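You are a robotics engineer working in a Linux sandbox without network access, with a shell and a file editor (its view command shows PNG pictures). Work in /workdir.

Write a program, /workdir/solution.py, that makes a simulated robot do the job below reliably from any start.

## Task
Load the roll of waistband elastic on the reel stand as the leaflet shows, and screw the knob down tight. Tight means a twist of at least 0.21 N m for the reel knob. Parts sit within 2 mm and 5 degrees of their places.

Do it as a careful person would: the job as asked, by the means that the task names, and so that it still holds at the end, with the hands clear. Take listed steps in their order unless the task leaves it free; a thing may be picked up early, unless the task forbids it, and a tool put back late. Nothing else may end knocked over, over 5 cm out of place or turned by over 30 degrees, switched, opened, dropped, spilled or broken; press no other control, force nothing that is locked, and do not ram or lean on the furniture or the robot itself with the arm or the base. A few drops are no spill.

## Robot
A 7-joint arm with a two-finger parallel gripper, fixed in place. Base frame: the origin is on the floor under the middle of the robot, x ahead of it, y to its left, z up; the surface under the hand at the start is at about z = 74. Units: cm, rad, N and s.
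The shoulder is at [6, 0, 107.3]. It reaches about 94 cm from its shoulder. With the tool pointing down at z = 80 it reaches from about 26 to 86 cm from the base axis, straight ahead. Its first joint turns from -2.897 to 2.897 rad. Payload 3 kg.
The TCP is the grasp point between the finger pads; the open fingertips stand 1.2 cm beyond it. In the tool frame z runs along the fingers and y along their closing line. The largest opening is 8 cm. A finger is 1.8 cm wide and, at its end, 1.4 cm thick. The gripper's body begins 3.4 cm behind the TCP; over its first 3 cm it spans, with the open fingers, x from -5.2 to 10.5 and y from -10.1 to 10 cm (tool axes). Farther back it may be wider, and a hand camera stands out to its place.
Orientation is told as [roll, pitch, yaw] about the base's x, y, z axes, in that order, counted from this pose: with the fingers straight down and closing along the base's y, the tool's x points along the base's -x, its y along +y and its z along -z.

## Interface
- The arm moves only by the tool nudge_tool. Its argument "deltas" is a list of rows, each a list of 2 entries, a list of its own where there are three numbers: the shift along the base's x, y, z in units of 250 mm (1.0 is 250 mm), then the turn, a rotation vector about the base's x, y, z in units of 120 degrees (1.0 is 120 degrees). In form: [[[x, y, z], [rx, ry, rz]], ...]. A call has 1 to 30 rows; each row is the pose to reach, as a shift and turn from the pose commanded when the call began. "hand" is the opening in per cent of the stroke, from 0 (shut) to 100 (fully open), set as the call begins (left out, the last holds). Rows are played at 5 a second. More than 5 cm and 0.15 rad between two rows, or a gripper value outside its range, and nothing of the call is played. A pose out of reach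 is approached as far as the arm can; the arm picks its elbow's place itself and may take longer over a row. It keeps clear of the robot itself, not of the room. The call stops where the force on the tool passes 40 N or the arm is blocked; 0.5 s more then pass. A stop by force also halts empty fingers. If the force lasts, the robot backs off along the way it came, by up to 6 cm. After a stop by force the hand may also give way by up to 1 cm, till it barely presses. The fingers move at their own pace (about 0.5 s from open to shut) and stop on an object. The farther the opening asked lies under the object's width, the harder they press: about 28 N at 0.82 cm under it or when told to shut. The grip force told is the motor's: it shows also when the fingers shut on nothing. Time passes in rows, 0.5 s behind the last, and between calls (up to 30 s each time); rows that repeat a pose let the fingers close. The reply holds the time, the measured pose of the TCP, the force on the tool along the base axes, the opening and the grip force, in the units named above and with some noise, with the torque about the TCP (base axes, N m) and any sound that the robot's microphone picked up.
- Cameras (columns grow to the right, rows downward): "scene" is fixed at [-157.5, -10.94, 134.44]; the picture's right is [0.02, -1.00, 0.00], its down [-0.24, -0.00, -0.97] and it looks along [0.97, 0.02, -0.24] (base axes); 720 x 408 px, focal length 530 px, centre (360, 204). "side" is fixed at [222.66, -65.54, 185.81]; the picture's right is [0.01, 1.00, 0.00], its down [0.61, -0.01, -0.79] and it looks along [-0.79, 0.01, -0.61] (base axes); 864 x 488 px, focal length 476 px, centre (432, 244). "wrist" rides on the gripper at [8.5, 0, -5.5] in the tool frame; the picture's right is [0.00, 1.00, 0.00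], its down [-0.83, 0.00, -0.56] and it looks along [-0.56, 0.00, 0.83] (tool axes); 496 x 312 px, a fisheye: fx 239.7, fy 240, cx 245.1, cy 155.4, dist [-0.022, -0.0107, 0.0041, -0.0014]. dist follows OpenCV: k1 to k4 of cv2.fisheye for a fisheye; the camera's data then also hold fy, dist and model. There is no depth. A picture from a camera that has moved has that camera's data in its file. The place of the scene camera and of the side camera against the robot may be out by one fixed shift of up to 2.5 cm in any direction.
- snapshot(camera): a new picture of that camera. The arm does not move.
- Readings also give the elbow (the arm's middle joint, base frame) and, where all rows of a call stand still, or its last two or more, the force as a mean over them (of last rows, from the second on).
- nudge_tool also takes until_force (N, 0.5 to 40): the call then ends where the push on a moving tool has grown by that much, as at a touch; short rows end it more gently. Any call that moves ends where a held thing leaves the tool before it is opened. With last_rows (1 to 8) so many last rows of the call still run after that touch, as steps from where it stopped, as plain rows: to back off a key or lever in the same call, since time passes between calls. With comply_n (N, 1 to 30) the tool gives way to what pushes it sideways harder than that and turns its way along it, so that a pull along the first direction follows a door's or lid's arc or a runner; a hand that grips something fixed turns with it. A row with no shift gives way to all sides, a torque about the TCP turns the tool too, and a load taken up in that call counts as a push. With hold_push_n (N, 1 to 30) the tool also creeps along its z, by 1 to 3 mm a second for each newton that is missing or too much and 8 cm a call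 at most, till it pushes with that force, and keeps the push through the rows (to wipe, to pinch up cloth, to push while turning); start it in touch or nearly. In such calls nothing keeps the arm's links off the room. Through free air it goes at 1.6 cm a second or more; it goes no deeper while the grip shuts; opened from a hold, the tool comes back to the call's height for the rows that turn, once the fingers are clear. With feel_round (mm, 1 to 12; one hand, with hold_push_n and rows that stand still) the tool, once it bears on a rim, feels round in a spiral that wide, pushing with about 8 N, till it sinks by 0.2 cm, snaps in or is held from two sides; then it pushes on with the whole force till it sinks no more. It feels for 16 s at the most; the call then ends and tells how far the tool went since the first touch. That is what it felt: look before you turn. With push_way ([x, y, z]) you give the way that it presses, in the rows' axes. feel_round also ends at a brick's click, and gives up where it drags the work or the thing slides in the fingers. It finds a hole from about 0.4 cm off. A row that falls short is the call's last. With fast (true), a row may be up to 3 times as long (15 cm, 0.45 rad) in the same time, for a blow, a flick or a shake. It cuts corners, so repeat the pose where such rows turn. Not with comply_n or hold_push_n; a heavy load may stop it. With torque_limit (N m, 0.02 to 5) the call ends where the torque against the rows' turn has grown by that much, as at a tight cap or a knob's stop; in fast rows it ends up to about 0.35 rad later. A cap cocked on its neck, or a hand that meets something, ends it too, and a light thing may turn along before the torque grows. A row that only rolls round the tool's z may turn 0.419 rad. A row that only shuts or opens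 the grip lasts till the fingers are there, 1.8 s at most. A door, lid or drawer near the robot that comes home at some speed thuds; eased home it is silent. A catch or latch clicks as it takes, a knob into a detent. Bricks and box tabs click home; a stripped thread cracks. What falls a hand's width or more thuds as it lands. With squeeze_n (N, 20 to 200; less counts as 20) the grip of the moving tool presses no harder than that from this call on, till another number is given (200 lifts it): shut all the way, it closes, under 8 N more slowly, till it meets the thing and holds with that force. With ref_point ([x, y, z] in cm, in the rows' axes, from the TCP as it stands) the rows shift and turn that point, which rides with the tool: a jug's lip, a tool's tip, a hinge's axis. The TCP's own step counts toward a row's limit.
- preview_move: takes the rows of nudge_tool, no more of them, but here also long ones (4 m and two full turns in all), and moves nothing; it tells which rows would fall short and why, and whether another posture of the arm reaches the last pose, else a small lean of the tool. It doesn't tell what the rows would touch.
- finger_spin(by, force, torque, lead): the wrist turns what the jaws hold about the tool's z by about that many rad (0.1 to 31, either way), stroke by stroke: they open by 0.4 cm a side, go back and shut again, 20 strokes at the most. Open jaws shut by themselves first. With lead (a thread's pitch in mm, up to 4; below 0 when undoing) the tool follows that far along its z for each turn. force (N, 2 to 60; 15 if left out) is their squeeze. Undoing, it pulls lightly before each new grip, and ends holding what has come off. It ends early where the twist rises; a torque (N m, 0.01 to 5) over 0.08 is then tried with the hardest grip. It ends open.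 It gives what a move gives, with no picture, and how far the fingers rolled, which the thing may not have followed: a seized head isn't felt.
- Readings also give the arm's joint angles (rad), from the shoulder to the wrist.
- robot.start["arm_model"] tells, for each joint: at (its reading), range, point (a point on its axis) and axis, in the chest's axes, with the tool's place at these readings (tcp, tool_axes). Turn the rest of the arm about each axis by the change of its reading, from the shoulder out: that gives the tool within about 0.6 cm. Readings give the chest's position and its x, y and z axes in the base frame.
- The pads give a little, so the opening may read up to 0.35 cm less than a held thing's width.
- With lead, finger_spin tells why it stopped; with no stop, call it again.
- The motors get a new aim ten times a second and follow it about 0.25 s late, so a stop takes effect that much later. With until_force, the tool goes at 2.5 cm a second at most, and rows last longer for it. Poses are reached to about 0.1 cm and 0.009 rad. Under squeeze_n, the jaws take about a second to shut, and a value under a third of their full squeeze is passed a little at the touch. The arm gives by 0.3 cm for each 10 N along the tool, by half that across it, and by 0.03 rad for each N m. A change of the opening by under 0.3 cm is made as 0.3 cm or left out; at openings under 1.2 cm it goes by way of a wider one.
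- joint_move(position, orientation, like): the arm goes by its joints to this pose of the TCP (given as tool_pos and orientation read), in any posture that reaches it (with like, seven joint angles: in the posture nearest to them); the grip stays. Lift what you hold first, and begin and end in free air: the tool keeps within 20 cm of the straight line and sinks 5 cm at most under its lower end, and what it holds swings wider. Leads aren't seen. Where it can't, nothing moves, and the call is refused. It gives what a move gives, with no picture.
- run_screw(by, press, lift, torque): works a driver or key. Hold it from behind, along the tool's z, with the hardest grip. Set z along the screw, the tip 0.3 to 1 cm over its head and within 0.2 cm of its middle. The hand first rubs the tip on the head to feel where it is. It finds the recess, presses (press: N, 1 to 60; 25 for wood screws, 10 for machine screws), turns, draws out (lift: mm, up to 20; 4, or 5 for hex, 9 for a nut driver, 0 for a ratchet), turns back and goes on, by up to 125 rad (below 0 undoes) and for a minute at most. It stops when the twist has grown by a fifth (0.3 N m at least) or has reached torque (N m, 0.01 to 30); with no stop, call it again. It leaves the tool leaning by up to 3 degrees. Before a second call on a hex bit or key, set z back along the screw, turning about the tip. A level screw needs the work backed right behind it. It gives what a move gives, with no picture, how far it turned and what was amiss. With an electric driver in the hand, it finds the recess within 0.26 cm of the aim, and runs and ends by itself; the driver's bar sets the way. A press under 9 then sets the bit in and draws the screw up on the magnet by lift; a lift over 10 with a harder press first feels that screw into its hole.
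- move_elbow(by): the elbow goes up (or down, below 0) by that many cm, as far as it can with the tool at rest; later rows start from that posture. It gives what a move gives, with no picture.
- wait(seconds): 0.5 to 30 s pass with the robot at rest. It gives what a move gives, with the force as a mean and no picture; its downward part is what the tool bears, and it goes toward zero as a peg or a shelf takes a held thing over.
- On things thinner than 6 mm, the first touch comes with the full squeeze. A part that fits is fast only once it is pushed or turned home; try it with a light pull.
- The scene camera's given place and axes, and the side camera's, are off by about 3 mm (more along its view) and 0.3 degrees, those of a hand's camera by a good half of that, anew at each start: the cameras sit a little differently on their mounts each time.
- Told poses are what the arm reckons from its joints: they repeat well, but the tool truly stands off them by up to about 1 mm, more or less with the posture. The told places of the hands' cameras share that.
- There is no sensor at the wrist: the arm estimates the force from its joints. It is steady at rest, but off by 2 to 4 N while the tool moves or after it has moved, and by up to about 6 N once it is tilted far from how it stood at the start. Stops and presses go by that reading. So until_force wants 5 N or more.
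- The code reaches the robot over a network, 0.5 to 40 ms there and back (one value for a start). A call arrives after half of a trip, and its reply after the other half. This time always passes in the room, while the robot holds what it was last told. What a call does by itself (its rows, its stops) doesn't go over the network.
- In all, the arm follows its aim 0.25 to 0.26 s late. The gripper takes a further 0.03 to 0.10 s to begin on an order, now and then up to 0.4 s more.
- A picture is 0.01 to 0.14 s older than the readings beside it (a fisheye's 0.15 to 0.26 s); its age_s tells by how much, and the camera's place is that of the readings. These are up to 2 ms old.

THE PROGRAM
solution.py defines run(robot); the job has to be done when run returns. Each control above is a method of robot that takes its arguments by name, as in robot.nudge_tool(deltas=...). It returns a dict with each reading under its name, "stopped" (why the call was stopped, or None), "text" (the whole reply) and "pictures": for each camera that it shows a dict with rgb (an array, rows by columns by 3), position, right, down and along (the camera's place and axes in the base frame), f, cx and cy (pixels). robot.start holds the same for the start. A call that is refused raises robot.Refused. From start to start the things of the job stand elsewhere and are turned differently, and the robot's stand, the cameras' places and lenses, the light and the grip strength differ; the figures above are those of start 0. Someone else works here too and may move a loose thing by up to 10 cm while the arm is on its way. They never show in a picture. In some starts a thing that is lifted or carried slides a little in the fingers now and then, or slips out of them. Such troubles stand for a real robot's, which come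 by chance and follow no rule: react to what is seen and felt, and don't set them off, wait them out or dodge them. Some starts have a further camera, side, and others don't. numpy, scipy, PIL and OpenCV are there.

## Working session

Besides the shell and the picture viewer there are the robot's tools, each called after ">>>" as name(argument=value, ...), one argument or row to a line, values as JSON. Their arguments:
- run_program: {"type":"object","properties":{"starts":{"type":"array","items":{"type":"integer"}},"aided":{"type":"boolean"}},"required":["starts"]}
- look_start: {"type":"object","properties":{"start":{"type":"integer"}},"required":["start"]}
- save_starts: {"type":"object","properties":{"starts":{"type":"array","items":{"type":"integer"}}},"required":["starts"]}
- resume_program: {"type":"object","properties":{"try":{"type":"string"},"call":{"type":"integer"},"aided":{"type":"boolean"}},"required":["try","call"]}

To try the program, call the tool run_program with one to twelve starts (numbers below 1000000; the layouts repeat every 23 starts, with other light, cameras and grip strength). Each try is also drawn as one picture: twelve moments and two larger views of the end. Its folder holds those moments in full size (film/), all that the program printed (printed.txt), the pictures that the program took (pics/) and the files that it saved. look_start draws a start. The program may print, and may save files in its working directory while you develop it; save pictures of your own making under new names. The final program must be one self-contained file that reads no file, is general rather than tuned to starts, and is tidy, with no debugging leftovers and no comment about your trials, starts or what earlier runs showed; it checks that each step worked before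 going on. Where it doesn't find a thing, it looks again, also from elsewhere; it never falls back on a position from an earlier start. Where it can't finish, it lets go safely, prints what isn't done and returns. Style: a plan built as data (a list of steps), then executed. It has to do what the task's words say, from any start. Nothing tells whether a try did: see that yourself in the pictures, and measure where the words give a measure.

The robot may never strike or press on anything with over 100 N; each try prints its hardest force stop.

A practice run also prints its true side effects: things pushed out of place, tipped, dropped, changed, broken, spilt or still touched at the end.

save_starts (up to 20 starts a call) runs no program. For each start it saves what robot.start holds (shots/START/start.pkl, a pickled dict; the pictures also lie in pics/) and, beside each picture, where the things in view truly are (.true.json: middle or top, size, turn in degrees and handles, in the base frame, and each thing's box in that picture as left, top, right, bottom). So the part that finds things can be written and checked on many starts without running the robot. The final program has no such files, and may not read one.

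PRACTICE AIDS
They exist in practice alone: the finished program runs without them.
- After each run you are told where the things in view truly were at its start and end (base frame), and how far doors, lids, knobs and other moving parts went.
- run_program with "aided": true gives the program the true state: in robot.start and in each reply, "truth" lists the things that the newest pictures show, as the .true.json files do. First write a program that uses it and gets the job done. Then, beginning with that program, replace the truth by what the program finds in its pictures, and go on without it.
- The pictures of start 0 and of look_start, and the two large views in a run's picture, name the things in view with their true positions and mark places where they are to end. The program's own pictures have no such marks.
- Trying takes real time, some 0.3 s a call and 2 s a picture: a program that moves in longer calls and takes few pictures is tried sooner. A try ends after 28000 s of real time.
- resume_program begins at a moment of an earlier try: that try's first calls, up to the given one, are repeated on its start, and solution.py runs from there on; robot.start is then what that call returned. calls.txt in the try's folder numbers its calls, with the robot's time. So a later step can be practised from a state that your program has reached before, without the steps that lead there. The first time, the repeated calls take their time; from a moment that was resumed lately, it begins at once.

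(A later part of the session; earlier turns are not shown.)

```bash
cd /workdir && md5sum solution.py final_v1.py && wc -l src/*.py dev/* && cat src/c_job.py
```

```text
4ec3c7c40e692ad52bdaa43ec5e2d4e5  solution.py
4ec3c7c40e692ad52bdaa43ec5e2d4e5  final_v1.py
    324 src/a_sight.py
    166 src/b_arm.py
    783 src/c_job.py
     43 dev/base.py
     44 dev/bundle.py
    484 dev/c_job_v1.py
      1 dev/cams.pkl
      1 dev/colours.pkl
     52 dev/colours.py
     10 dev/confq.py
     18 dev/det.py
      2 dev/dropsum.sh
     36 dev/ev.py
     37 dev/evalfit.py
     15 dev/exp_83.py
     26 dev/exp_check.py
     28 dev/exp_drop.py
     14 dev/exp_fast.py
     20 dev/exp_fit.py
     15 dev/exp_hook.py
     41 dev/exp_knob.py
      9 dev/exp_noise.py
     16 dev/exp_roll.py
     19 dev/exp_strip.py
     24 dev/exp_tight.py
     28 dev/geo.py
     23 dev/heldknob.py
     53 dev/hook.py
     51 dev/knobcmp.py
     20 dev/knobev.py
     21 dev/knobev2.py
     20 dev/knobev3.py
     20 dev/knobev4.pkl
     28 dev/knobev4.py
     14 dev/knobfeel.py
     22 dev/knobfit.py
     19 dev/knobrun.py
    736 dev/knobset.pkl
     23 dev/knobset.py
     10 dev/mark.py
     62 dev/meas.py
      8 dev/nospin.py
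   3872 dev/ovl.png
     14 dev/ovl.py
   1217 dev/plain.py
      8 dev/postures.py
     12 dev/rollrel.py
     12 dev/sheet.py
      3 dev/sum.sh
   8524 total


# ---------------------------------------------------------------- the job

@dataclass(frozen=True)
class Fitting:
    """How a part is held and where it goes. Heights on the stand count from the stand's foot."""
    width: float         # of what the jaws close on
    offset: float        # from the part's axis to the middle of that
    grip: float          # TCP over the part's foot
    rock: float          # how far the closing jaws may tip it, rad
    skew: float          # how askew it should at most lie in the jaws, rad
    entry: float         # its foot meets what it goes over
    seat: float          # its foot when it is home
    lowest: float        # the TCP, with the hand still clear of the spindle and the core
    lean: float = 0.0    # of the hand at least, so that a finger inside the part stays off the spindle, rad

    @property
    def opening(self):
        return self.width + 1.4


FITTINGS = {
    LOWER: Fitting(width=2.8, offset=0.0, grip=2.4, rock=0.04, skew=0.2, entry=8.8, seat=3.0, lowest=5.7),
    CORE: Fitting(width=5.0, offset=0.0, grip=2.2, rock=0.12, skew=0.2, entry=5.6, seat=3.3, lowest=5.7),
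    ROLL: Fitting(width=3.1, offset=3.95, grip=2.6, rock=0.47, skew=0.2, entry=5.8, seat=3.3, lowest=7.7, lean=0.21),
    UPPER: Fitting(width=2.8, offset=0.0, grip=2.0, rock=0.04, skew=0.2, entry=8.8, seat=5.8, lowest=5.7),
    KNOB: Fitting(width=3.15, offset=0.0, grip=1.8, rock=0.2, skew=0.03, entry=8.8, seat=7.9, lowest=5.7),
}
PITCH = 1.25             # of the stud, mm
SNUG = 0.25              # N m at which the strokes that run the knob down stop
TIGHT, FIRM = 0.3, 0.44  # N m of mean twist: enough to be sure of the 0.21 asked, and what is aimed at
OVER = STAND.height + 1.5                # a carried part's foot passes over the spindle at this height
CLEAR = TABLE + STAND.height + 4.0       # at this height the fingers pass over everything on the table
CROWDED = 13.5                           # nearer to the spindle than this, the reel is in the upright hand's way
ATTEMPTS = 12
ROUND_THE_MAST = ((2.6, 46.0, 118.0, -1.57), (3.1, 40.0, 122.0, -1.57), (3.1, 26.0, 122.0, -1.57),
                  (3.1, 14.0, 122.0, 0.0), (1.5, 14.0, 122.0, 0.0))      # direction, distance, height and spin


class Setback(Exception):
    """A step did not work out, and may be tried again."""


class Stuck(Exception):
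    """The job cannot be finished."""


def finger_points(opening):
    """Points on the two fingers, in the tool's axes."""
    return np.array([[x, side * (opening / 2 + y), z] for side in (-1, 1) for x in (-0.9, 0.0, 0.9)
                     for y, z in ((0.0, 1.2), (1.4, 1.2), (1.5, -0.6), (2.6, -3.2))])


PALM_POINTS = np.array([[x, y, np.interp(x, (-5.2, -4.4, 7.6, 10.5), (-4.6, -3.4, -3.4, -5.3)) - back]
                        for x in np.linspace(-5.2, 10.5, 17) for y in np.linspace(-10.1, 10.1, 21)
                        for back in (0, 2, 4, 6) if abs(x) < 5.3 or abs(y) < 6])


def clearance(points, part, spot):
    """How far the points stay from a part, taken as a disc with a post in its middle."""
    height = (points - spot.foot) @ spot.axis
    distance = np.linalg.norm(points - spot.foot - height[:, None] * spot.axis, axis=1)
    disc = np.maximum(distance - part.radius, height - (part.height if part.radius < 6 else part.face))
    post = np.maximum(distance - 1.4, height - part.height)
    return float(np.minimum(disc, post).min())


def crowding(pose, opening, obstacles):
    """By how much the hand comes nearer than 0.8 cm to the obstacles, or its body to the boards."""
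    palm = pose.point + PALM_POINTS @ pose.axes.T
    hand = np.vstack([pose.point + finger_points(opening) @ pose.axes.T, palm])
    return max(0.8 - min([clearance(hand, *other) for other in obstacles] + [palm[:, 2].min() - BOARD]), 0.0)


def drawn_in(pose):
    """The pose, raised over everything and brought so near that the hand can turn freely."""
    direction, distance = bearing(pose.point)
    return Pose(point_at(direction, min(distance, 64.0), CLEAR), pose.axes)


def righting_tip(axis):
    """How far to tip the hand to stand up a thing with this axis in the jaws, as far as the table leaves room."""
    return np.clip(np.arctan2(axis[0], -axis[2]), np.radians(-25), np.radians(50))


def seat_height(part):
    return FITTINGS[part].seat if part in FITTINGS else 0.0


def apart(one, other):
    return float(np.linalg.norm((one.foot - other.foot)[:2]))


class Job:
    """What is known of the table, and the skills that the plan's steps are made of."""

    def __init__(self, robot):
        self.arm = Arm(robot)
        self.known = {}          # where each part was last seen
        self.stack = [STAND]     # what sits on the spindle's axis, from the bottom up
        self.laid_out = {}       # where each part lay when it was first taken
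        self.taken_at = {}       # the pose in which it was last taken off the table
        self.held = None         # the part in the jaws
        self.hold = None         # and where it lies in the tool's axes
        self.spin = 0.0          # of the hand about the fingers

    # ---- looking

    def travel(self, *goals, **options):
        if not self.arm.move(*goals, **options):
            raise Setback('the arm was stopped on its way')

    def go_over(self, pose, **options):
        """Go to a pose by a way that passes over everything on the table."""
        goals = [end.at_height(CLEAR) for end in (self.arm.aim, pose) if end.point[2] < CLEAR - 0.5]
        self.travel(*goals, pose, **options)

    def come_forward(self):
        """Bring the hand before the robot. A forearm that is caught at the robot's mast is first drawn in past it."""
        ahead = posed(point_at(np.clip(bearing(self.arm.aim.point)[0], -1.2, 1.2), 49.0, TABLE + 38.0))
        if self.arm.meets_body(ahead):
            self.arm.move(*[posed(point_at(*place), spin) for *place, spin in ROUND_THE_MAST], rest=0)
        self.travel(ahead, hand=100)

    def look(self):
        """A picture, less what the held part hides."""
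        view = self.arm.look()
        if self.held:
            view.hide_part(self.held, self.held_spot())
        return view

    def uncovered(self):
        """The parts of the stack whose faces show from above."""
        return [part for number, part in enumerate(self.stack, 1)
                if all(other.radius < part.radius - 0.5 for other in self.stack[number:])]

    def guesses(self, view, part):
        """Places where a part may lie by its colour: on the table, or on the stand and what is on it."""
        if part in self.stack:
            zones = [(seat_height(part), 0.0, np.inf)]       # its level, and its least and most distance from the stand
        else:
            zones = [(0.4, STAND.radius + 0.5, 50.0 if part.radius < 5 else np.inf)]
        if part in self.taken_at and part not in self.stack:
            zones += [(FITTINGS[part].entry, 0.0, part.radius + 1.0)]
            zones += [(seat_height(other) + other.face, 0.0, STAND.radius + part.radius) for other in self.uncovered()]
        for level, least, most in zones:
            for score, guess in candidates(view, part, TABLE + level):
                fits = least <= apart(guess, self.known[STAND]) < most if STAND in self.known else most == np.inf
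                if fits and 30 < bearing(guess.foot)[1] < 95:
                    yield score, guess

    def sight(self, view, part):
        """The likeliest place of a part in a view, or None."""
        found = []
        for score, guess in self.guesses(view, part):
            spot = measure_guess(view, part, guess)
            if spot.quality > (0.25 / score if part is KNOB else 0.7):
                found.append(replace(spot, quality=spot.quality * score))
        return max(found, key=lambda spot: spot.quality, default=None)

    def look_over(self, direction):
        """Note the parts that show from high up in this direction."""
        self.travel(posed(point_at(direction, 49.0, TABLE + 38.0)), hand=100)
        view = self.look()
        for part in PARTS:
            spot = self.sight(view, part)
            if spot and (part not in self.known or spot.quality > self.known[part].quality):
                self.known[part] = spot
            if spot and part is STAND:
                view.hide(np.vstack([spot.at(height) + 2.0 * spot.spokes(8) for height in (1.0, STAND.height)]))

    def survey(self):
        """Turn until the stand shows, then look about it for the other parts."""
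        first = bearing(self.arm.pose.point)[0]
        for direction in first + np.array([0.0, -0.6, 0.6, -1.2, 1.2, -1.8, 1.8]):
            if STAND not in self.known and abs(direction) < 1.9:
                self.look_over(direction)
        if STAND not in self.known:
            raise Stuck('the reel stand was not found')
        for direction in bearing(self.known[STAND].foot)[0] + np.array([0.0, -0.45, 0.45]):
            if len(self.known) < len(PARTS):
                self.look_over(direction)

    def lookouts(self, part):
        """Poses to look for a part from: about where it was, then over the whole table."""
        direction, distance = bearing(self.known.get(part, self.known[STAND]).foot)
        middle = bearing(self.known[STAND].foot)[0]
        distance = np.clip(distance, 48.0, 72.0)
        if self.held:
            for by in (18.0, -18.0, 26.0, -26.0):
                yield posed(point_at(direction + by / distance, distance - 4.0, TABLE + 18.0))
            return
        yield posed(point_at(direction, distance - 2.0, TABLE + 24.0))
        for distance, height, turns in ((49.0, 38.0, (0.0, -0.45, 0.45)), (68.0, 30.0, (0.35, 0.0, -0.35)),
                                        (40.0, 30.0, (-0.4, 0.4))):
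            for by in turns:
                yield posed(point_at(middle + by, distance, TABLE + height))

    def close_look(self, part):
        """Look at a part from just over where it was last seen. Gives the view, or None if it is not there."""
        for _ in range(3):
            last = self.known[part]
            direction, distance = bearing(last.foot)
            height = CLEAR + 2.0 * (apart(last, self.known[STAND]) < STAND.radius)
            self.go_over(posed(point_at(direction, min(distance, 79.0), height), self.spin), hand=100)
            view = self.look()
            spot = self.sight(view, part)
            if not spot:
                return None
            self.known[part] = spot
            if apart(spot, last) < 3.0:
                return view
        return None

    def find(self, part):
        """Measure a part from close by; where it is gone, search for it."""
        view = self.close_look(part) if part in self.known else None
        for pose in self.lookouts(part):
            if view:
                break
            self.go_over(pose, hand=100)
            spot = self.sight(self.look(), part)
            if spot:
                self.known[part] = spot
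                view = self.close_look(part)
        if not view:
            raise Stuck(f'the {part.name} was not found')
        return view

    def calibrate(self, part):
        """Find how far the camera sits from its told place, by measuring one part from several sides."""
        views = [self.find(part)]
        over = self.arm.aim.point
        for spin, lean in ((0.0, -0.4), (1.1, 0.0), (-1.1, 0.0)):
            self.travel(posed(over, spin, lean))
            views.append(self.look())
        spots = [measure([view], part, self.known[part]) for view in views]
        terms = np.vstack([np.c_[np.eye(3), -view.axes.T] for view in views] + [0.1 * np.eye(6)[3:]])
        feet = np.concatenate([spot.foot for spot in spots] + [np.zeros(3)])
        answer = np.linalg.lstsq(terms, feet, rcond=None)[0]
        if min(spot.quality for spot in spots) < 0.6 or np.abs(terms @ answer - feet).max() > 0.25:
            raise Setback('the pictures of the hand camera do not agree')
        self.arm.camera_error += answer[3:]

    # ---- the stand and what is on it

    def on_stand(self, height):
        return Spot(self.known[STAND].foot + height * UP, UP)

    def seat_of(self, part):
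        return self.on_stand(seat_height(part))

    def reel(self):
        return [(part, self.seat_of(part)) for part in self.stack]

    def stand_is_under(self, part, spot):
        """Put the stand, and all that is on it, under a part of the stack that was just measured."""
        self.known[STAND] = Spot(np.r_[spot.at(part.face)[:2], self.known[STAND].foot[2]], UP)
        for other in self.stack[1:]:
            self.known[other] = self.seat_of(other)

    def track_stand(self, view):
        """Measure the stand by the topmost wide rim on it. False if it is not where it was."""
        rim = [part for part in self.stack if part.radius > 6][-1]
        for part in self.stack[self.stack.index(rim) + 1:]:
            view.hide_part(part, self.seat_of(part))
        spot = measure([view], rim, self.seat_of(rim), 0.8, (1.0, 0.01, 0.002))
        if spot.quality < 0.5 or apart(spot, self.known[STAND]) > 1.0:
            return False
        self.stand_is_under(rim, spot)
        return True

    def find_stand(self):
        """Find the stand anew, with an empty hand or past a held part."""
        top = [part for part in self.stack if part.radius > 5][-1]
        if not self.held:
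            self.spin = 0.0
            self.find(top)
            self.stand_is_under(top, self.known[top])
            return
        for pose in self.lookouts(top):
            self.carry(pose)
            spot = self.sight(self.look(), top)
            if spot:
                self.stand_is_under(top, spot)
                return
        raise Setback('the stand does not show past the held part')
< truncated lines 342-515 >
...rm.feel_for_hole(8)
                self.arm.ease_off(self.known[STAND].foot[2] + FITTINGS[self.held].lowest)
                self.check_grip()
            self.measure_hold(self.arm.look())
            if self.foot_height() < entry - 0.4 or not self.lift_off(entry + 1.2):
                return
        raise Setback(f'the {self.held.name} does not go on')

    def let_go(self):
        width = self.arm.gap + (0.38 if FITTINGS[self.held].offset else 1.2)
        self.known[self.held], self.held = self.held_spot(), None
        self.arm.open_to(width)
        self.arm.move(self.arm.aim.at_height(max(self.arm.aim.point[2] + 3.0, CLEAR + 2.0)), pace=1.5, rest=0)

    def set_down(self, pose):
        """Carry the held part over everything to this pose of the hand, and leave it there."""
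        high = self.lifted_to(TABLE + OVER)
        self.carry(high, pose.at_height(max(high.point[2], CLEAR)), pose.shifted(1.5 * UP))
        self.arm.creep(pose, pace=0.2)
        self.let_go()

    def is_home(self, part):
        """Look whether the part sits level on its seat."""
        self.go_over(posed(self.known[STAND].foot, self.spin).at_height(CLEAR + 2.0), hand=100)
        wide = part.radius > 5
        spot = measure([self.look()], part, self.seat_of(part), 0.6, (1.0, 0.5, 0.05 if wide else 0.01))
        miss = spot.foot - self.seat_of(part).foot
        return (spot.quality > 0.6 and np.linalg.norm(miss[:2]) < 0.5 and abs(miss[2]) < (0.2 if wide else 0.35)
                and spot.axis[2] > np.cos(0.06))

    def press_home(self, part):
        """Press a cocked ring down with the open fingertips, one of them on its high side."""
        axis, seat = self.known[part].axis, self.seat_of(part)
        spin = (np.arctan2(axis[1], axis[0]) - bearing(seat.foot)[0]) % np.pi - np.pi / 2
        goal = posed(seat.at(part.height + 1.25), spin)
        self.go_over(goal.at_height(CLEAR - 3.0), hand=100)
        self.arm.creep(goal, force=12)

    def mount(self, part):
        """Put a part in its place on the stand."""
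        self.spin = -np.pi / 2 if FITTINGS[part].offset else 0.0
        view = self.find(part)
        centred = apart(self.known[part], self.known[STAND]) < 0.6
        if centred and FITTINGS[part].offset:
            self.press_home(part)
        elif not centred or self.known[part].foot[2] > self.seat_of(part).foot[2] + 0.3:
            self.pick(part, view)
            self.bring_over_stand()
            self.thread_on()
            self.let_go()
        if not self.is_home(part):
            self.find_stand()
            raise Setback(f'the {part.name} is not home')
        self.stack.append(part)

    def centre_roll(self):
        """The play of the core and of the roll adds up: slide the roll to the middle under the open fingertips."""
        for leeway in (0.07, 0.08, 0.1, 0.12, 0.15, 0.2, 0.25):
            self.go_over(posed(self.known[STAND].foot).at_height(CLEAR + 2.0), hand=100)
            view = self.look()
            roll = measure([view], ROLL, self.seat_of(ROLL), 0.6, (1.0, 0.01, 0.002))
            if not self.track_stand(view) or roll.quality < 0.5:
                self.find_stand()
                continue
            miss = (self.seat_of(ROLL).foot - roll.foot) * [1, 1, 0]
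            if np.linalg.norm(miss) < leeway:
                return
            self.travel(posed(roll.at(ROLL.height + 3.0)), rest=0)
            self.arm.creep(posed(roll.at(ROLL.height + 1.4)), pace=0.4)
            self.arm.drag(miss, push=6)
        raise Setback('the roll does not come to the middle')

    # ---- the knob

    def knob_height(self):
        """Look at the knob on the stud: how far it is over its seat, or None if it is not there."""
        view = self.look()
        if not self.track_stand(view):
            return None
        spot = max((measure([view], KNOB_CROWN, self.on_stand(seat_height(KNOB) + over), 0.3, (0.05, 0.5, 0.003))
                    for over in (0.0, 0.35, 0.7)), key=lambda spot: spot.quality)
        return spot.foot[2] - self.seat_of(KNOB).foot[2] if spot.quality > 0.5 else None

    def knob_pose(self, view):
        """Look at the knob, which this view shows, from two more sides. Gives how it lies."""
        views, over, middle = [view], self.arm.aim.point, self.known[KNOB].at(KNOB.face)
        for spin in (-1.5, 1.5):
            pose = posed(over, spin)
            self.travel(pose.shifted(3.0 * pose.axes[:, 0]))
            views.append(self.look())
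        if apart(self.known[KNOB], self.known[STAND]) > UPPER.radius:
            for view, (part, spot) in product(views, self.reel()):
                view.hide_part(part, spot)
        lying = knob_lying(views, middle)
        if not lying:
            raise Setback('it does not show how the knob lies')
        return lying

    def plan_righting(self, lying):
        """The grasp in reach that has room and lets the hand turn the knob furthest toward upright."""
        opening, floor = FITTINGS[KNOB].opening, knob_points(lying)[:, 2].min()
        reel = self.reel()[:1] if floor > self.seat_of(ROLL).foot[2] else self.reel()
        options = []
        for spin, tip in product(np.radians(np.arange(-100, 101, 5)), np.radians(np.arange(-25, 41, 5))):
            for lean in np.radians(np.arange(0, 25, 3)):
                pose = posed(lying.at(KNOB.face), spin, lean, tip)
                pose = pose.at_height(max(pose.point[2], floor + 0.2 - (finger_points(opening) @ pose.axes[2]).min()))
                if pose.in_reach() and pose.drawn_back(4.5).in_reach():
                    axis = pose.to_tool(lying).axis
                    tilt_left = abs(np.arctan2(axis[0], -axis[2]) - righting_tip(axis))
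                    cost = tilt_left + 3 * abs(axis[1]) + lean + 0.2 * abs(tip) + 0.05 * abs(spin)
                    options.append((cost + 4 * crowding(pose, opening, reel), pose))
                    break
        if not options:
            raise Stuck('the reel knob is out of reach')
        return min(options, key=lambda option: option[0])[1]

    def under_tcp(self, pose):
        """How far the held knob and the fingers reach below the TCP in this pose."""
        return -(np.vstack([knob_points(self.hold), finger_points(self.arm.gap)]) @ pose.axes[2]).min()

    def plan_standing(self):
        """The handiest pose that stands the held knob up on a board, midway between where two parts lay."""
        places = [(one + other) / 2 for one, other in combinations(self.laid_out.values(), 2)
                  if np.linalg.norm(one - other) < 28.0]
        options = []
        for place, spin in product(places, np.radians(np.arange(-90, 91, 15))):
            pose = posed(place, spin, tip=righting_tip(self.hold.axis))
            pose = pose.at_height(BOARD + 0.15 + self.under_tcp(pose))
            room = apart(Spot(place, UP), self.known[STAND])
            if pose.in_reach() and room > CROWDED + 1.5:
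                effort = len(path(self.arm.aim, pose, 1.0, False))
                options.append((effort + 2 * max(21.0 - room, 0.0) + 100 * crowding(pose, 5.0, self.reel()), pose))
        if not options:
            raise Stuck('there is no room to stand the knob up')
        return min(options, key=lambda option: option[0])[1]

    def low_way(self, goal):
        """The lowest way to over the goal that keeps the hand and the knob off the reel and the boards."""
        start = self.arm.aim
        for rise in (2.0, 3.5, 5.0, 7.0):
            way = [start.drawn_back(rise), goal.shifted(rise * UP)]
            if all(pose.in_reach() and pose.point[2] - self.under_tcp(pose) > BOARD + 0.5
                   and not crowding(pose, self.arm.gap, self.reel()) for pose in path(*way, 1.0, False)):
                return way
        back = start.drawn_back(4.5)
        return [back, back.at_height(CLEAR), drawn_in(back), drawn_in(goal), goal.at_height(CLEAR)]

    def right_knob(self, lying):
        """Take the knob as it lies, turn it toward upright, and set it down in the open."""
        grasp = self.plan_righting(lying)
        before = grasp.drawn_back(4.5)
        self.travel(drawn_in(self.arm.aim), drawn_in(before), hand=FITTINGS[KNOB].opening / 8 * 100)
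        self.go_over(before, until_force=12)
        if not self.arm.creep(grasp, pace=0.2, rest=2) and np.linalg.norm(self.arm.pose.point - grasp.point) > 1.2:
            raise Setback('the fingers met something on the way to the reel knob')
        self.arm.shut()
        self.held, self.hold = KNOB, grasp.to_tool(lying)
        self.taken_at.setdefault(KNOB, grasp)
        self.check_grip()
        goal = self.plan_standing()
        self.carry(*self.low_way(goal))
        self.arm.creep(goal, pace=0.25)
        self.let_go()

    def knob_in_the_open(self):
        """Find the knob. If it has fallen over or is too near the reel for the hand, stand it up in the open."""
        for _ in range(ATTEMPTS):
            self.spin = 0.0
            view = self.find(KNOB)
            crowded = apart(self.known[KNOB], self.known[STAND]) < CROWDED
            if not crowded and KNOB not in self.taken_at:
                return view
            lying = self.knob_pose(view)
            if not crowded and lying.axis[2] > 0.9:
                return self.find(KNOB)
            self.right_knob(lying)
        raise Stuck('the knob cannot be stood up')

    def start_knob(self):
        """Set the knob on the stud and give it its first turn."""
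        self.pick(KNOB, self.knob_in_the_open())
        self.bring_over_stand()
        for _ in range(3):
            self.line_up(STAND.height + 0.5)
            self.lower(0.1)
            found = self.arm.feel_for_hole(5)
            self.check_grip()
            if found or not self.lift_off(OVER):
                break
        else:
            raise Setback('the knob does not find the stud')
        self.known[KNOB], self.held = self.held_spot(), None
        self.arm.screw(np.pi, SNUG, PITCH)

    def fasten(self):
        """Screw the knob on until it is down on the flange and tight."""
        if KNOB in self.taken_at:
            self.find_stand()
        if KNOB not in self.taken_at or self.knob_height() is None:
            self.start_knob()
        over = self.knob_between_jaws()
        for _ in range(8):
            heading = self.arm.pose.axes[:, 1]
            self.straddle_knob(over, turn(np.arctan2(-heading[0], heading[1]) * UP) @ DOWN)
            snug = self.arm.screw(31.0, SNUG, PITCH)
            over = self.knob_between_jaws()
            twist = self.tighten() if snug and over < 0.2 else 0.0
            if twist > TIGHT:
                print(f'The knob takes a twist of {twist:.2f} N m.')
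                return
        raise Stuck('the knob does not come tight')

    def tighten(self):
        """Turn the knob on in small steps with the hardest grip. Gives the mean twist of the last steps."""
        self.straddle_knob(0.0, posed(self.known[STAND].foot, 0.4).axes)
        idle = np.mean([self.arm.roll(0.02) for _ in range(12)])      # what the open hand reads
        self.arm.shut()
        twists = [self.arm.roll(0.02) - idle for _ in range(11)]
        for wanted in np.linspace(FIRM, TIGHT, 28):      # ask less as it goes on, or the stand would be turned along
            twists = twists[-11:] + [self.arm.roll(0.02) - idle]
            if np.mean(twists) > wanted:
                break
        self.knob_between_jaws()
        return np.mean(twists)

    def straddle_knob(self, over, axes):
        """Centre the open jaws on the knob, which stands this far over its seat."""
        if not self.arm.creep(Pose(self.seat_of(KNOB).at(max(over, 0.0) + FITTINGS[KNOB].grip), axes)):
            raise Setback('the fingers met something at the knob')

    def knob_between_jaws(self):
        """Open the jaws round the knob and give its height over its seat."""
        self.arm.open_to(FITTINGS[KNOB].width + 1.6)
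        over = self.knob_height()
        if over is None:
            raise Setback('the knob is not on the stud')
        return over

    # ---- ending

    def withdraw(self):
        """Take the hand clear, and check the loaded reel once more."""
        self.travel(self.arm.aim.at_height(CLEAR + 2.0))
        self.travel(posed(self.arm.aim.point), hand=100)
        over = self.knob_height()
        self.retire()
        if over is None or over > 0.3:
            raise Stuck('the knob is not down on the reel')

    def retire(self):
        direction, distance = bearing(self.arm.aim.point)
        self.arm.move(posed(point_at(direction, min(distance, 55.0), TABLE + 30.0)))

    def free_hand(self):
        """After a setback: set down what is held, and draw the fingers back."""
        if self.held:
            with suppress(Setback):
                self.set_down(self.taken_at[self.held])
                self.find_stand()
                return
        if self.held:
            raise Stuck(f'the {self.held.name} could not be set down')
        self.arm.open_to(self.arm.gap + 0.5)
        if self.arm.aim.point[2] < CLEAR:
            self.arm.move(self.arm.aim.drawn_back(4.0), rest=0)

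    def give_up(self):
        """Let go safely, and take the hand clear."""
        with suppress(Setback, Stuck):
            self.free_hand()
        if self.held:
            self.arm.creep(self.arm.aim.at_height(TABLE + 2.0))
            self.let_go()
        self.arm.move(self.arm.aim.at_height(max(self.arm.aim.point[2], CLEAR + 2.0)))
        self.retire()


@dataclass(frozen=True)
class Step:
    title: str
    action: object
    arguments: tuple = ()


PLAN = [
    Step('bring the hand forward', Job.come_forward),
    Step('find the parts', Job.survey),
    Step('check the hand camera', Job.calibrate, (LOWER,)),
    Step('measure the stand', Job.measure_stand),
    Step('put the lower flange on the spindle', Job.mount, (LOWER,)),
    Step('put the core over its hub', Job.mount, (CORE,)),
    Step('put the roll over the core', Job.mount, (ROLL,)),
    Step('centre the roll', Job.centre_roll),
    Step('put the upper flange on', Job.mount, (UPPER,)),
    Step('screw the knob down tight', Job.fasten),
    Step('take the hand clear and check the reel', Job.withdraw),
]


def carry_out(job, step):
    """Do a step, and do it again after a setback."""
    for _ in range(ATTEMPTS):
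        try:
            return step.action(job, *step.arguments)
        except Setback as setback:
            print(f'Trying again: {setback}.')
            job.free_hand()
    raise Stuck('too many setbacks')


def run(robot):
    job = Job(robot)
    for number, step in enumerate(PLAN):
        try:
            carry_out(job, step)
        except (Stuck, robot.Refused) as trouble:
            print(f'Stopped: {trouble}. Not done: ' + '; '.join(left.title for left in PLAN[number:]) + '.')
            with suppress(robot.Refused):
                job.give_up()
            return
        print(f'Done: {step.title}.')
```

```bash
cd /workdir && cat src/a_sight.py
```

```text
"""Load the roll of elastic on the reel stand and screw the knob down tight.

All parts are round, so each is found in the wrist camera's pictures by its colour and then
measured by fitting its circular edges. Units are cm, rad and N, in the robot's base frame.
"""
from contextlib import suppress
from dataclasses import dataclass, replace
from itertools import combinations, product

import cv2
import numpy as np
from scipy.ndimage import gaussian_filter1d
from scipy.optimize import least_squares
from scipy.spatial.transform import Rotation

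UP = np.array([0.0, 0.0, 1.0])
TABLE = 74.0
BOARD = TABLE + 0.8      # the top of the boards on which the parts are laid out


# ---------------------------------------------------------------- the parts

@dataclass(frozen=True)
class Circle:
    """A round edge of a part: the 'far' or 'near' half of its outline, 'all' round, or a 'hole'."""
    radius: float
    height: float
    side: str


@dataclass(frozen=True)
class Part:
    """A round part. Heights count from its foot."""
    name: str
    colour: str
    radius: float
    height: float
    face: float          # height of the disc that shows from above
    bore: float          # radius of the middle that does not show its colour
    circles: tuple


STAND = Part('reel stand', 'slate', 7.2, 8.8, 1.3, 0.0, (Circle(7.16, 1.3, 'all'),))
LOWER = Part('lower flange', 'blue', 7.0, 2.6, 0.3, 0.0, (Circle(6.98, 0.29, 'all'),))
CORE = Part('reel core', 'red', 2.5, 2.5, 1.6, 1.2,
            (Circle(2.45, 2.43, 'far'), Circle(2.49, 0.12, 'near'), Circle(1.44, 2.39, 'hole')))
ROLL = Part('elastic roll', 'white', 5.5, 2.5, 2.4, 2.8, (Circle(5.47, 2.38, 'far'), Circle(2.53, 2.5, 'hole')))
UPPER = Part('upper flange', 'yellow', 7.0, 2.1, 0.3, 0.0, (Circle(6.98, 0.29, 'all'),))
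KNOB = Part('reel knob', 'black', 1.55, 2.1, 1.4, 0.0,
            (Circle(1.52, 1.92, 'far'), Circle(1.52, 0.9, 'near'), Circle(0.85, 0.0, 'near')))
KNOB_CROWN = replace(KNOB, circles=KNOB.circles[:1])      # on the reel, the knob's lower edges lie in shadow
KNOB_HELD = replace(KNOB, colour='dark')                  # over the reel, it takes on the flange's colour
KNOB_OUTLINE = ((0.85, 0.0), (1.55, 0.9), (1.55, 1.9), (0.6, 2.08))      # radius and height of its corners
PARTS = (STAND, LOWER, CORE, ROLL, UPPER, KNOB)


@dataclass
class Spot:
    """Where a part is: the middle of its foot, its axis, and how well the picture agreed."""
    foot: np.ndarray
    axis: np.ndarray
    quality: float = 0.0

    def at(self, height):
        return self.foot + height * self.axis

    def spokes(self, count):
        first = unit(np.cross(self.axis, [0.6, 0.8, 0.01]))
        angles = np.arange(count)[:, None] * 2 * np.pi / count
        return np.cos(angles) * first + np.sin(angles) * np.cross(self.axis, first)


def unit(vectors):
    return vectors / np.maximum(np.linalg.norm(vectors, axis=-1, keepdims=True), 1e-9)


def turn(vector):
    return Rotation.from_rotvec(vector).as_matrix()


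def ramp(value, zero, one):
    return np.clip((value - zero) / (one - zero), 0, 1)


# ---------------------------------------------------------------- seeing

class View:
    """One wrist picture: its fisheye camera, its colours, and which pixels are not hidden."""

    def __init__(self, picture, tcp, tool, gap):
        self.image = np.asarray(picture['rgb'], np.float32)
        self.origin = np.array(picture['position'], float)
        self.axes = np.array([picture['right'], picture['down'], picture['along']], float)
        self.focal = np.array([picture['f'], picture.get('fy', picture['f'])])
        self.centre = np.array([picture['cx'], picture['cy']])
        self.warp = np.r_[np.array(picture['dist'])[::-1], 1.0]
        rows, columns = np.indices(self.image.shape[:2])
        self.clear = (np.hypot(columns - self.centre[0], rows - self.centre[1]) < 1.05 * self.focal[0]).astype(np.uint8)
        self.clear[:3] = self.clear[-3:] = self.clear[:, :3] = self.clear[:, -3:] = 0
        palm = np.array([[2.6, y, -3.2] for y in np.linspace(-12, 12, 25)])
        outline = self.project(tcp + palm @ tool.T)
        self.clear[rows > np.interp(columns, outline[:, 0], outline[:, 1])] = 0
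        for side in (-1, 1):
            corners = [[x * half, side * (gap / 2 + y), z] for x in (-1, 1) for half, y, z in
                       ((0.7, 0.0, 1.1), (0.7, 1.3, 1.1), (0.9, 0.0, -0.7), (1.1, 0.9, -3.2), (1.1, 2.6, -3.2))]
            self.hide(tcp + np.array(corners) @ tool.T)
        self.light = cv2.GaussianBlur(self.image.mean(axis=2), (0, 0), 0.7) + 8
        self.colours = self.colour_maps()

    def colour_maps(self):
        """For each colour, how much each pixel looks like it, from 0 to 1."""
        smooth = cv2.GaussianBlur(self.image, (0, 0), 0.8)
        logs = np.log(smooth + 8)
        red, blue = logs[..., 0] - logs[..., 1], logs[..., 2] - logs[..., 1]
        light = smooth.max(axis=2)
        light /= max(np.percentile(light[self.clear > 0], 85), 1.0)
        return {
            'blue': ramp(blue, 0.09, 0.2),
            'yellow': ramp(-blue - 1.3 * np.maximum(red, 0), 0.2, 0.35),
            'red': ramp(red + 0.5 * blue, 0.1, 0.22),
            'slate': ramp(light, 0.88, 0.66) * ramp(blue - red, -0.2, -0.04) * ramp(blue, 0.2, 0.1),
            'black': ramp(light, 0.55, 0.33) * ramp(np.hypot(red, blue), 0.9, 0.6),
            'dark': ramp(light, 0.75, 0.35),
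            'white': ramp(light, 0.4, 0.55) * ramp(red, -0.04, 0.0) * ramp(red - blue, 0.42, 0.28)
                     * ramp(blue, 0.15, 0.05),
            'ground': ramp(light, 0.35, 0.55) * np.maximum(ramp(red, 0.0, -0.04), ramp(blue, -0.16, -0.26)),
        }

    def project(self, points):
        local = (points - self.origin) @ self.axes.T
        off_axis = np.maximum(np.hypot(local[..., 0], local[..., 1]), 1e-9)
        angle = np.arctan2(off_axis, local[..., 2])
        spread = angle * np.polyval(self.warp, angle ** 2)
        return local[..., :2] * (spread / off_axis)[..., None] * self.focal + self.centre

    def hide(self, points):
        """Leave out the pixels that the hull of these points covers."""
        hull = cv2.convexHull(self.project(points).round().astype(np.int32))
        cv2.fillConvexPoly(self.clear, hull, 0)
        cv2.polylines(self.clear, [hull], True, 0, 5)

    def hide_part(self, part, spot):
        wall = (0.0, part.height) if part.bore else (0.0, part.face)
        self.hide(np.vstack([spot.at(height) + part.radius * spot.spokes(48) for height in wall]))

    @staticmethod
    def sample(layer, pixels):
        pixels = pixels.astype(np.float32)
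        return cv2.remap(layer, pixels[..., 0], pixels[..., 1], cv2.INTER_LINEAR)

    def shows(self, pixels):
        return self.sample(self.clear.astype(np.float32), np.atleast_3d(pixels.T).T).reshape(pixels.shape[:-1]) > 0.99


def edge_points(view, part, spot, reach):
    """Search across each circle of the part, up to reach cm, for where its edge really is."""
    found = []
    for circle in part.circles:
        radius, height, side = circle.radius, circle.height, circle.side
        spokes = spot.spokes(96 if radius > 3 else 48 if radius > 1 else 24)
        points = spot.at(height) + radius * spokes
        facing = np.sum(unit(view.origin - points) * spokes, axis=1)
        pixels = view.project(points)
        keep = view.shows(pixels) & {'far': facing < -0.05, 'near': facing > 0.15}.get(side, True)
        for other in part.circles:
            if side == other.side == 'near' and other is not circle:
                rays, middle = points - view.origin, spot.at(other.height) - view.origin
                crossings = rays * (middle @ spot.axis / (rays @ spot.axis))[:, None]
                keep &= np.linalg.norm(crossings - middle, axis=1) > other.radius + 0.05
        if not keep.any():
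            continue
        spokes, points, pixels = spokes[keep], points[keep], pixels[keep]
        along = unit(view.project(points + 0.01 * np.cross(spot.axis, spokes)) - pixels)
        across = np.c_[along[:, 1], -along[:, 0]]
        across *= np.sign(np.sum((view.project(points + 0.01 * spokes) - pixels) * across, axis=1))[:, None]
        across *= -1 if side == 'hole' else 1
        span = max(2.0, reach * view.focal[0] / np.linalg.norm(view.origin - spot.at(height)))
        steps = np.arange(-span - 2.5, span + 2.51, 0.25)
        lines = pixels[:, None] + steps[:, None] * across[:, None]
        profile = np.mean([view.sample(view.image, lines + k * along[:, None]) for k in (-1, 0, 1)], axis=0)
        slope = np.linalg.norm(gaussian_filter1d(profile, 2.5, axis=1, order=1), axis=2)[:, 10:-10]
        colour = view.sample(view.colours[part.colour], lines)
        fall = np.clip(colour[:, :-20] - colour[:, 20:], 0, 1) if side != 'hole' else np.ones_like(slope)
        peak = (slope >= np.roll(slope, 1, axis=1)) & (slope >= np.roll(slope, -1, axis=1))
        peak[:, [0, -1]] = False
        merit = np.sqrt(slope) * (0.1 + fall) * peak * view.shows(lines)[:, 10:-10]
        best = np.clip(merit.argmax(axis=1), 1, slope.shape[1] - 2)
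        each = np.arange(len(best))
        before, top, after = (slope[each, best + k] for k in (-1, 0, 1))
        bend = np.minimum(before - 2 * top + after, -1e-6)
        offset = steps[best + 10] + 0.125 * np.clip((before - after) / bend, -2, 2)
        weight = (merit[each, best] > 0) * ramp(top, 0.2, 1.0) * (0.2 + 0.8 * ramp(fall[each, best], 0.0, 0.4))
        found.append((view, height, radius * spokes, pixels + offset[:, None] * across, across, weight, span))
    return found


def measure(views, part, guess, reach=1.0, sway=(2.0, 1.0, 0.1)):
    """Fit the part's circles to the pictures. sway: how far off the guess may be (across, up, tilt)."""
    spot, pivot = guess, part.face
    trust = 1 / np.array([sway[0], sway[0], sway[1], sway[2], sway[2]])
    start = np.r_[guess.at(pivot), 0.0, 0.0]
    tilts = guess.spokes(4)[:2]
    state = start
    for share in (1.0, 0.6, 0.3, 0.15, 0.0, 0.0):
        edges = [edge for view in views for edge in edge_points(view, part, spot, share * reach)]
        weights = np.concatenate([edge[5] for edge in edges] or [[]])
        if weights.sum() < 6:
            return Spot(guess.foot, guess.axis, 0.0)
        undo = turn(state[3:] @ tilts).T
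        blur = max(0.4, 0.15 * max(edge[6] for edge in edges))

        def misses(x):
            rotation = turn(x[3:] @ tilts)
            middle = [x[:3] + (height - pivot) * (rotation @ guess.axis) for _, height, *_ in edges]
            return np.concatenate([np.sum((view.project(centre + arms @ (rotation @ undo).T) - pixels) * across, axis=1)
                                   for centre, (view, _, arms, pixels, across, *_) in zip(middle, edges)])

        def costs(x):
            miss = misses(x) / blur
            return np.r_[np.sign(miss) * np.sqrt(np.log1p(miss ** 2) * weights * 16 / len(miss)), (x - start) * trust]

        state = start + least_squares(lambda step: costs(start + step), state - start, method='lm', max_nfev=120).x
        axis = turn(state[3:] @ tilts) @ guess.axis
        spot = Spot(state[:3] - pivot * axis, axis)
    spot.quality = float(np.sum(weights * ramp(np.abs(misses(state)), 1.5, 0.8)) / max(len(weights), 20))
    return spot


def candidates(view, part, base, count=4, cell=0.25):
    """Places in the view where a disc of the part's size and colour lies, if its foot is at height base."""
    depth = view.origin[2] - base - part.face
    middle = view.origin[:2] + 0.7 * depth * unit(view.axes[2, :2])
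    steps = np.arange(-1.8 * depth, 1.8 * depth, cell)
    x, y = np.meshgrid(middle[0] + steps, middle[1] + steps, indexing='ij')
    pixels = view.project(np.stack([x, y, np.full_like(x, base + part.face)], axis=-1))
    seen = (view.shows(pixels) & (np.hypot(x - view.origin[0], y - view.origin[1]) < 1.9 * depth)).astype(np.float32)
    colour = view.sample(view.colours[part.colour], pixels).astype(np.float32)
    ground = view.sample(view.colours['ground'], pixels).astype(np.float32)
    half = np.arange(-int((part.radius + 2.5) / cell), int((part.radius + 2.5) / cell) + 1) * cell
    distance = np.hypot(*np.meshgrid(half, half))

    def mean(layer, zone):
        kernel = (zone / zone.sum()).astype(np.float32)
        share = cv2.filter2D(seen, -1, kernel, borderType=cv2.BORDER_CONSTANT)
        total = cv2.filter2D(layer * seen, -1, kernel, borderType=cv2.BORDER_CONSTANT)
        return total / np.maximum(share, 0.05), share

    inside, share = mean(colour, (distance < part.radius - 0.2) & (distance >= part.bore))
    around = (distance > part.radius + 0.5) & (distance < part.radius + 2.5)
    grounded = ramp(mean(ground, around)[0], *((0.15, 0.7) if part is KNOB else (-1.0, 1.0)))      # not on the leaflet
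    score = (inside - mean(colour, around)[0]) * ramp(share, 0.2, 0.6) * grounded
    places = []
    for _ in range(count):
        best = np.unravel_index(score.argmax(), score.shape)
        if score[best] < 0.15:
            break
        places.append((float(score[best]), Spot(np.array([x[best], y[best], base]), UP)))
        score[np.hypot(x - x[best], y - y[best]) < part.radius + 1] = 0
    return places


def measure_guess(view, part, guess):
    """Fit a part from a rough guess. Shadows and glints draw the guess off the black knob, so search round it."""
    if part is not KNOB:
        near = np.linalg.norm(view.origin - guess.foot) < 30
        return measure([view], part, guess, 1.2, (2.0, 1.0, 0.1) if near else (2.0, 0.5, 0.02))
    spots, sway = [], (2.0, 0.1 if guess.foot[2] > BOARD else 0.5, 0.02)
    for shift in [np.zeros(3), *0.55 * guess.spokes(6), *1.1 * guess.spokes(10)]:
        spots.append(measure([view], part, Spot(guess.foot + shift, UP), 0.4, sway))
    return max(spots, key=lambda spot: spot.quality)


def knob_points(spot):
    """Points on the corners of the knob's outline."""
    return np.vstack([spot.at(height) + radius * spot.spokes(24) for radius, height in KNOB_OUTLINE])


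def dark_edges(view, middle):
    """The pixels, as columns and rows, on the sharp edges of the dark thing about a point. Specks are left out."""
    rows, columns = np.indices(view.clear.shape)
    centre, scale = view.project(middle), view.focal[0] / np.linalg.norm(view.origin - middle)
    distance = np.hypot(columns - centre[0], rows - centre[1]) / scale
    light, ring = view.light, cv2.getStructuringElement(cv2.MORPH_ELLIPSE, (5, 5))
    lightest, darkest = cv2.dilate(light, ring), cv2.erode(light, ring)
    dark = darkest < np.minimum(0.6 * lightest, 1.3 * np.median(light[distance < 1.3]))
    edges = view.clear * (dark & (light < (lightest + darkest) / 2) & (distance < 2.6))
    _, labels, boxes, _ = cv2.connectedComponentsWithStats(edges)
    return np.argwhere(edges * (boxes[:, 2:4].max(axis=1) > scale)[labels])[:, ::-1]


def knob_lying(views, middle):
    """How the knob lies, whichever way up: by its outline, and by the black bore in its foot. None if unseen."""
    angles = np.arange(32) * np.pi / 16
    fan = np.array([np.cos(angles), np.sin(angles)])
    outlines = []
    for view in views:
        edges = dark_edges(view, middle)
        if len(edges) > 60:
            ends = edges[(edges @ fan).argmax(axis=0)]
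            outlines.append((view, np.sum(ends * fan.T, axis=1) + 0.4, view.shows(ends + 2 * fan.T)))
    if len(outlines) < 2:
        return None

    def placed(x, axis):
        axis = unit(axis + x[3:] @ Spot(middle, axis).spokes(4)[:2])
        return Spot(middle + x[:3] - KNOB.face * axis, axis)

    def misses(x, axis):
        points = knob_points(placed(x, axis))
        return np.concatenate([((view.project(points) @ fan).max(axis=0) - reach)[shown]
                               for view, reach, shown in outlines] + [x[:3], 8 * x[3:]])

    fallen = [turn(heading * UP) @ turn([0, tilt, 0]) @ UP for heading in angles[::4] for tilt in (0.85, 1.6)]
    fits = []
    for axis in [UP, -UP] + fallen:
        fit = least_squares(misses, np.zeros(5), args=(axis,), loss='cauchy', max_nfev=25)
        spot, cost = placed(fit.x, axis), fit.cost / len(fit.fun)
        for view, *_ in outlines:
            if unit(spot.foot - view.origin) @ spot.axis > 0.5:
                bore_and_rim = view.project(np.vstack([spot.foot, spot.foot + 0.65 * spot.spokes(8)]))
                shades = view.sample(view.light, bore_and_rim[None])[0]
                cost += 0.3 * (ramp(shades[0] / np.median(shades[1:]), 0.55, 0.85) - 0.5)
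        fits.append((cost, spot))
    return min(fits, key=lambda fit: fit[0])[1]
```

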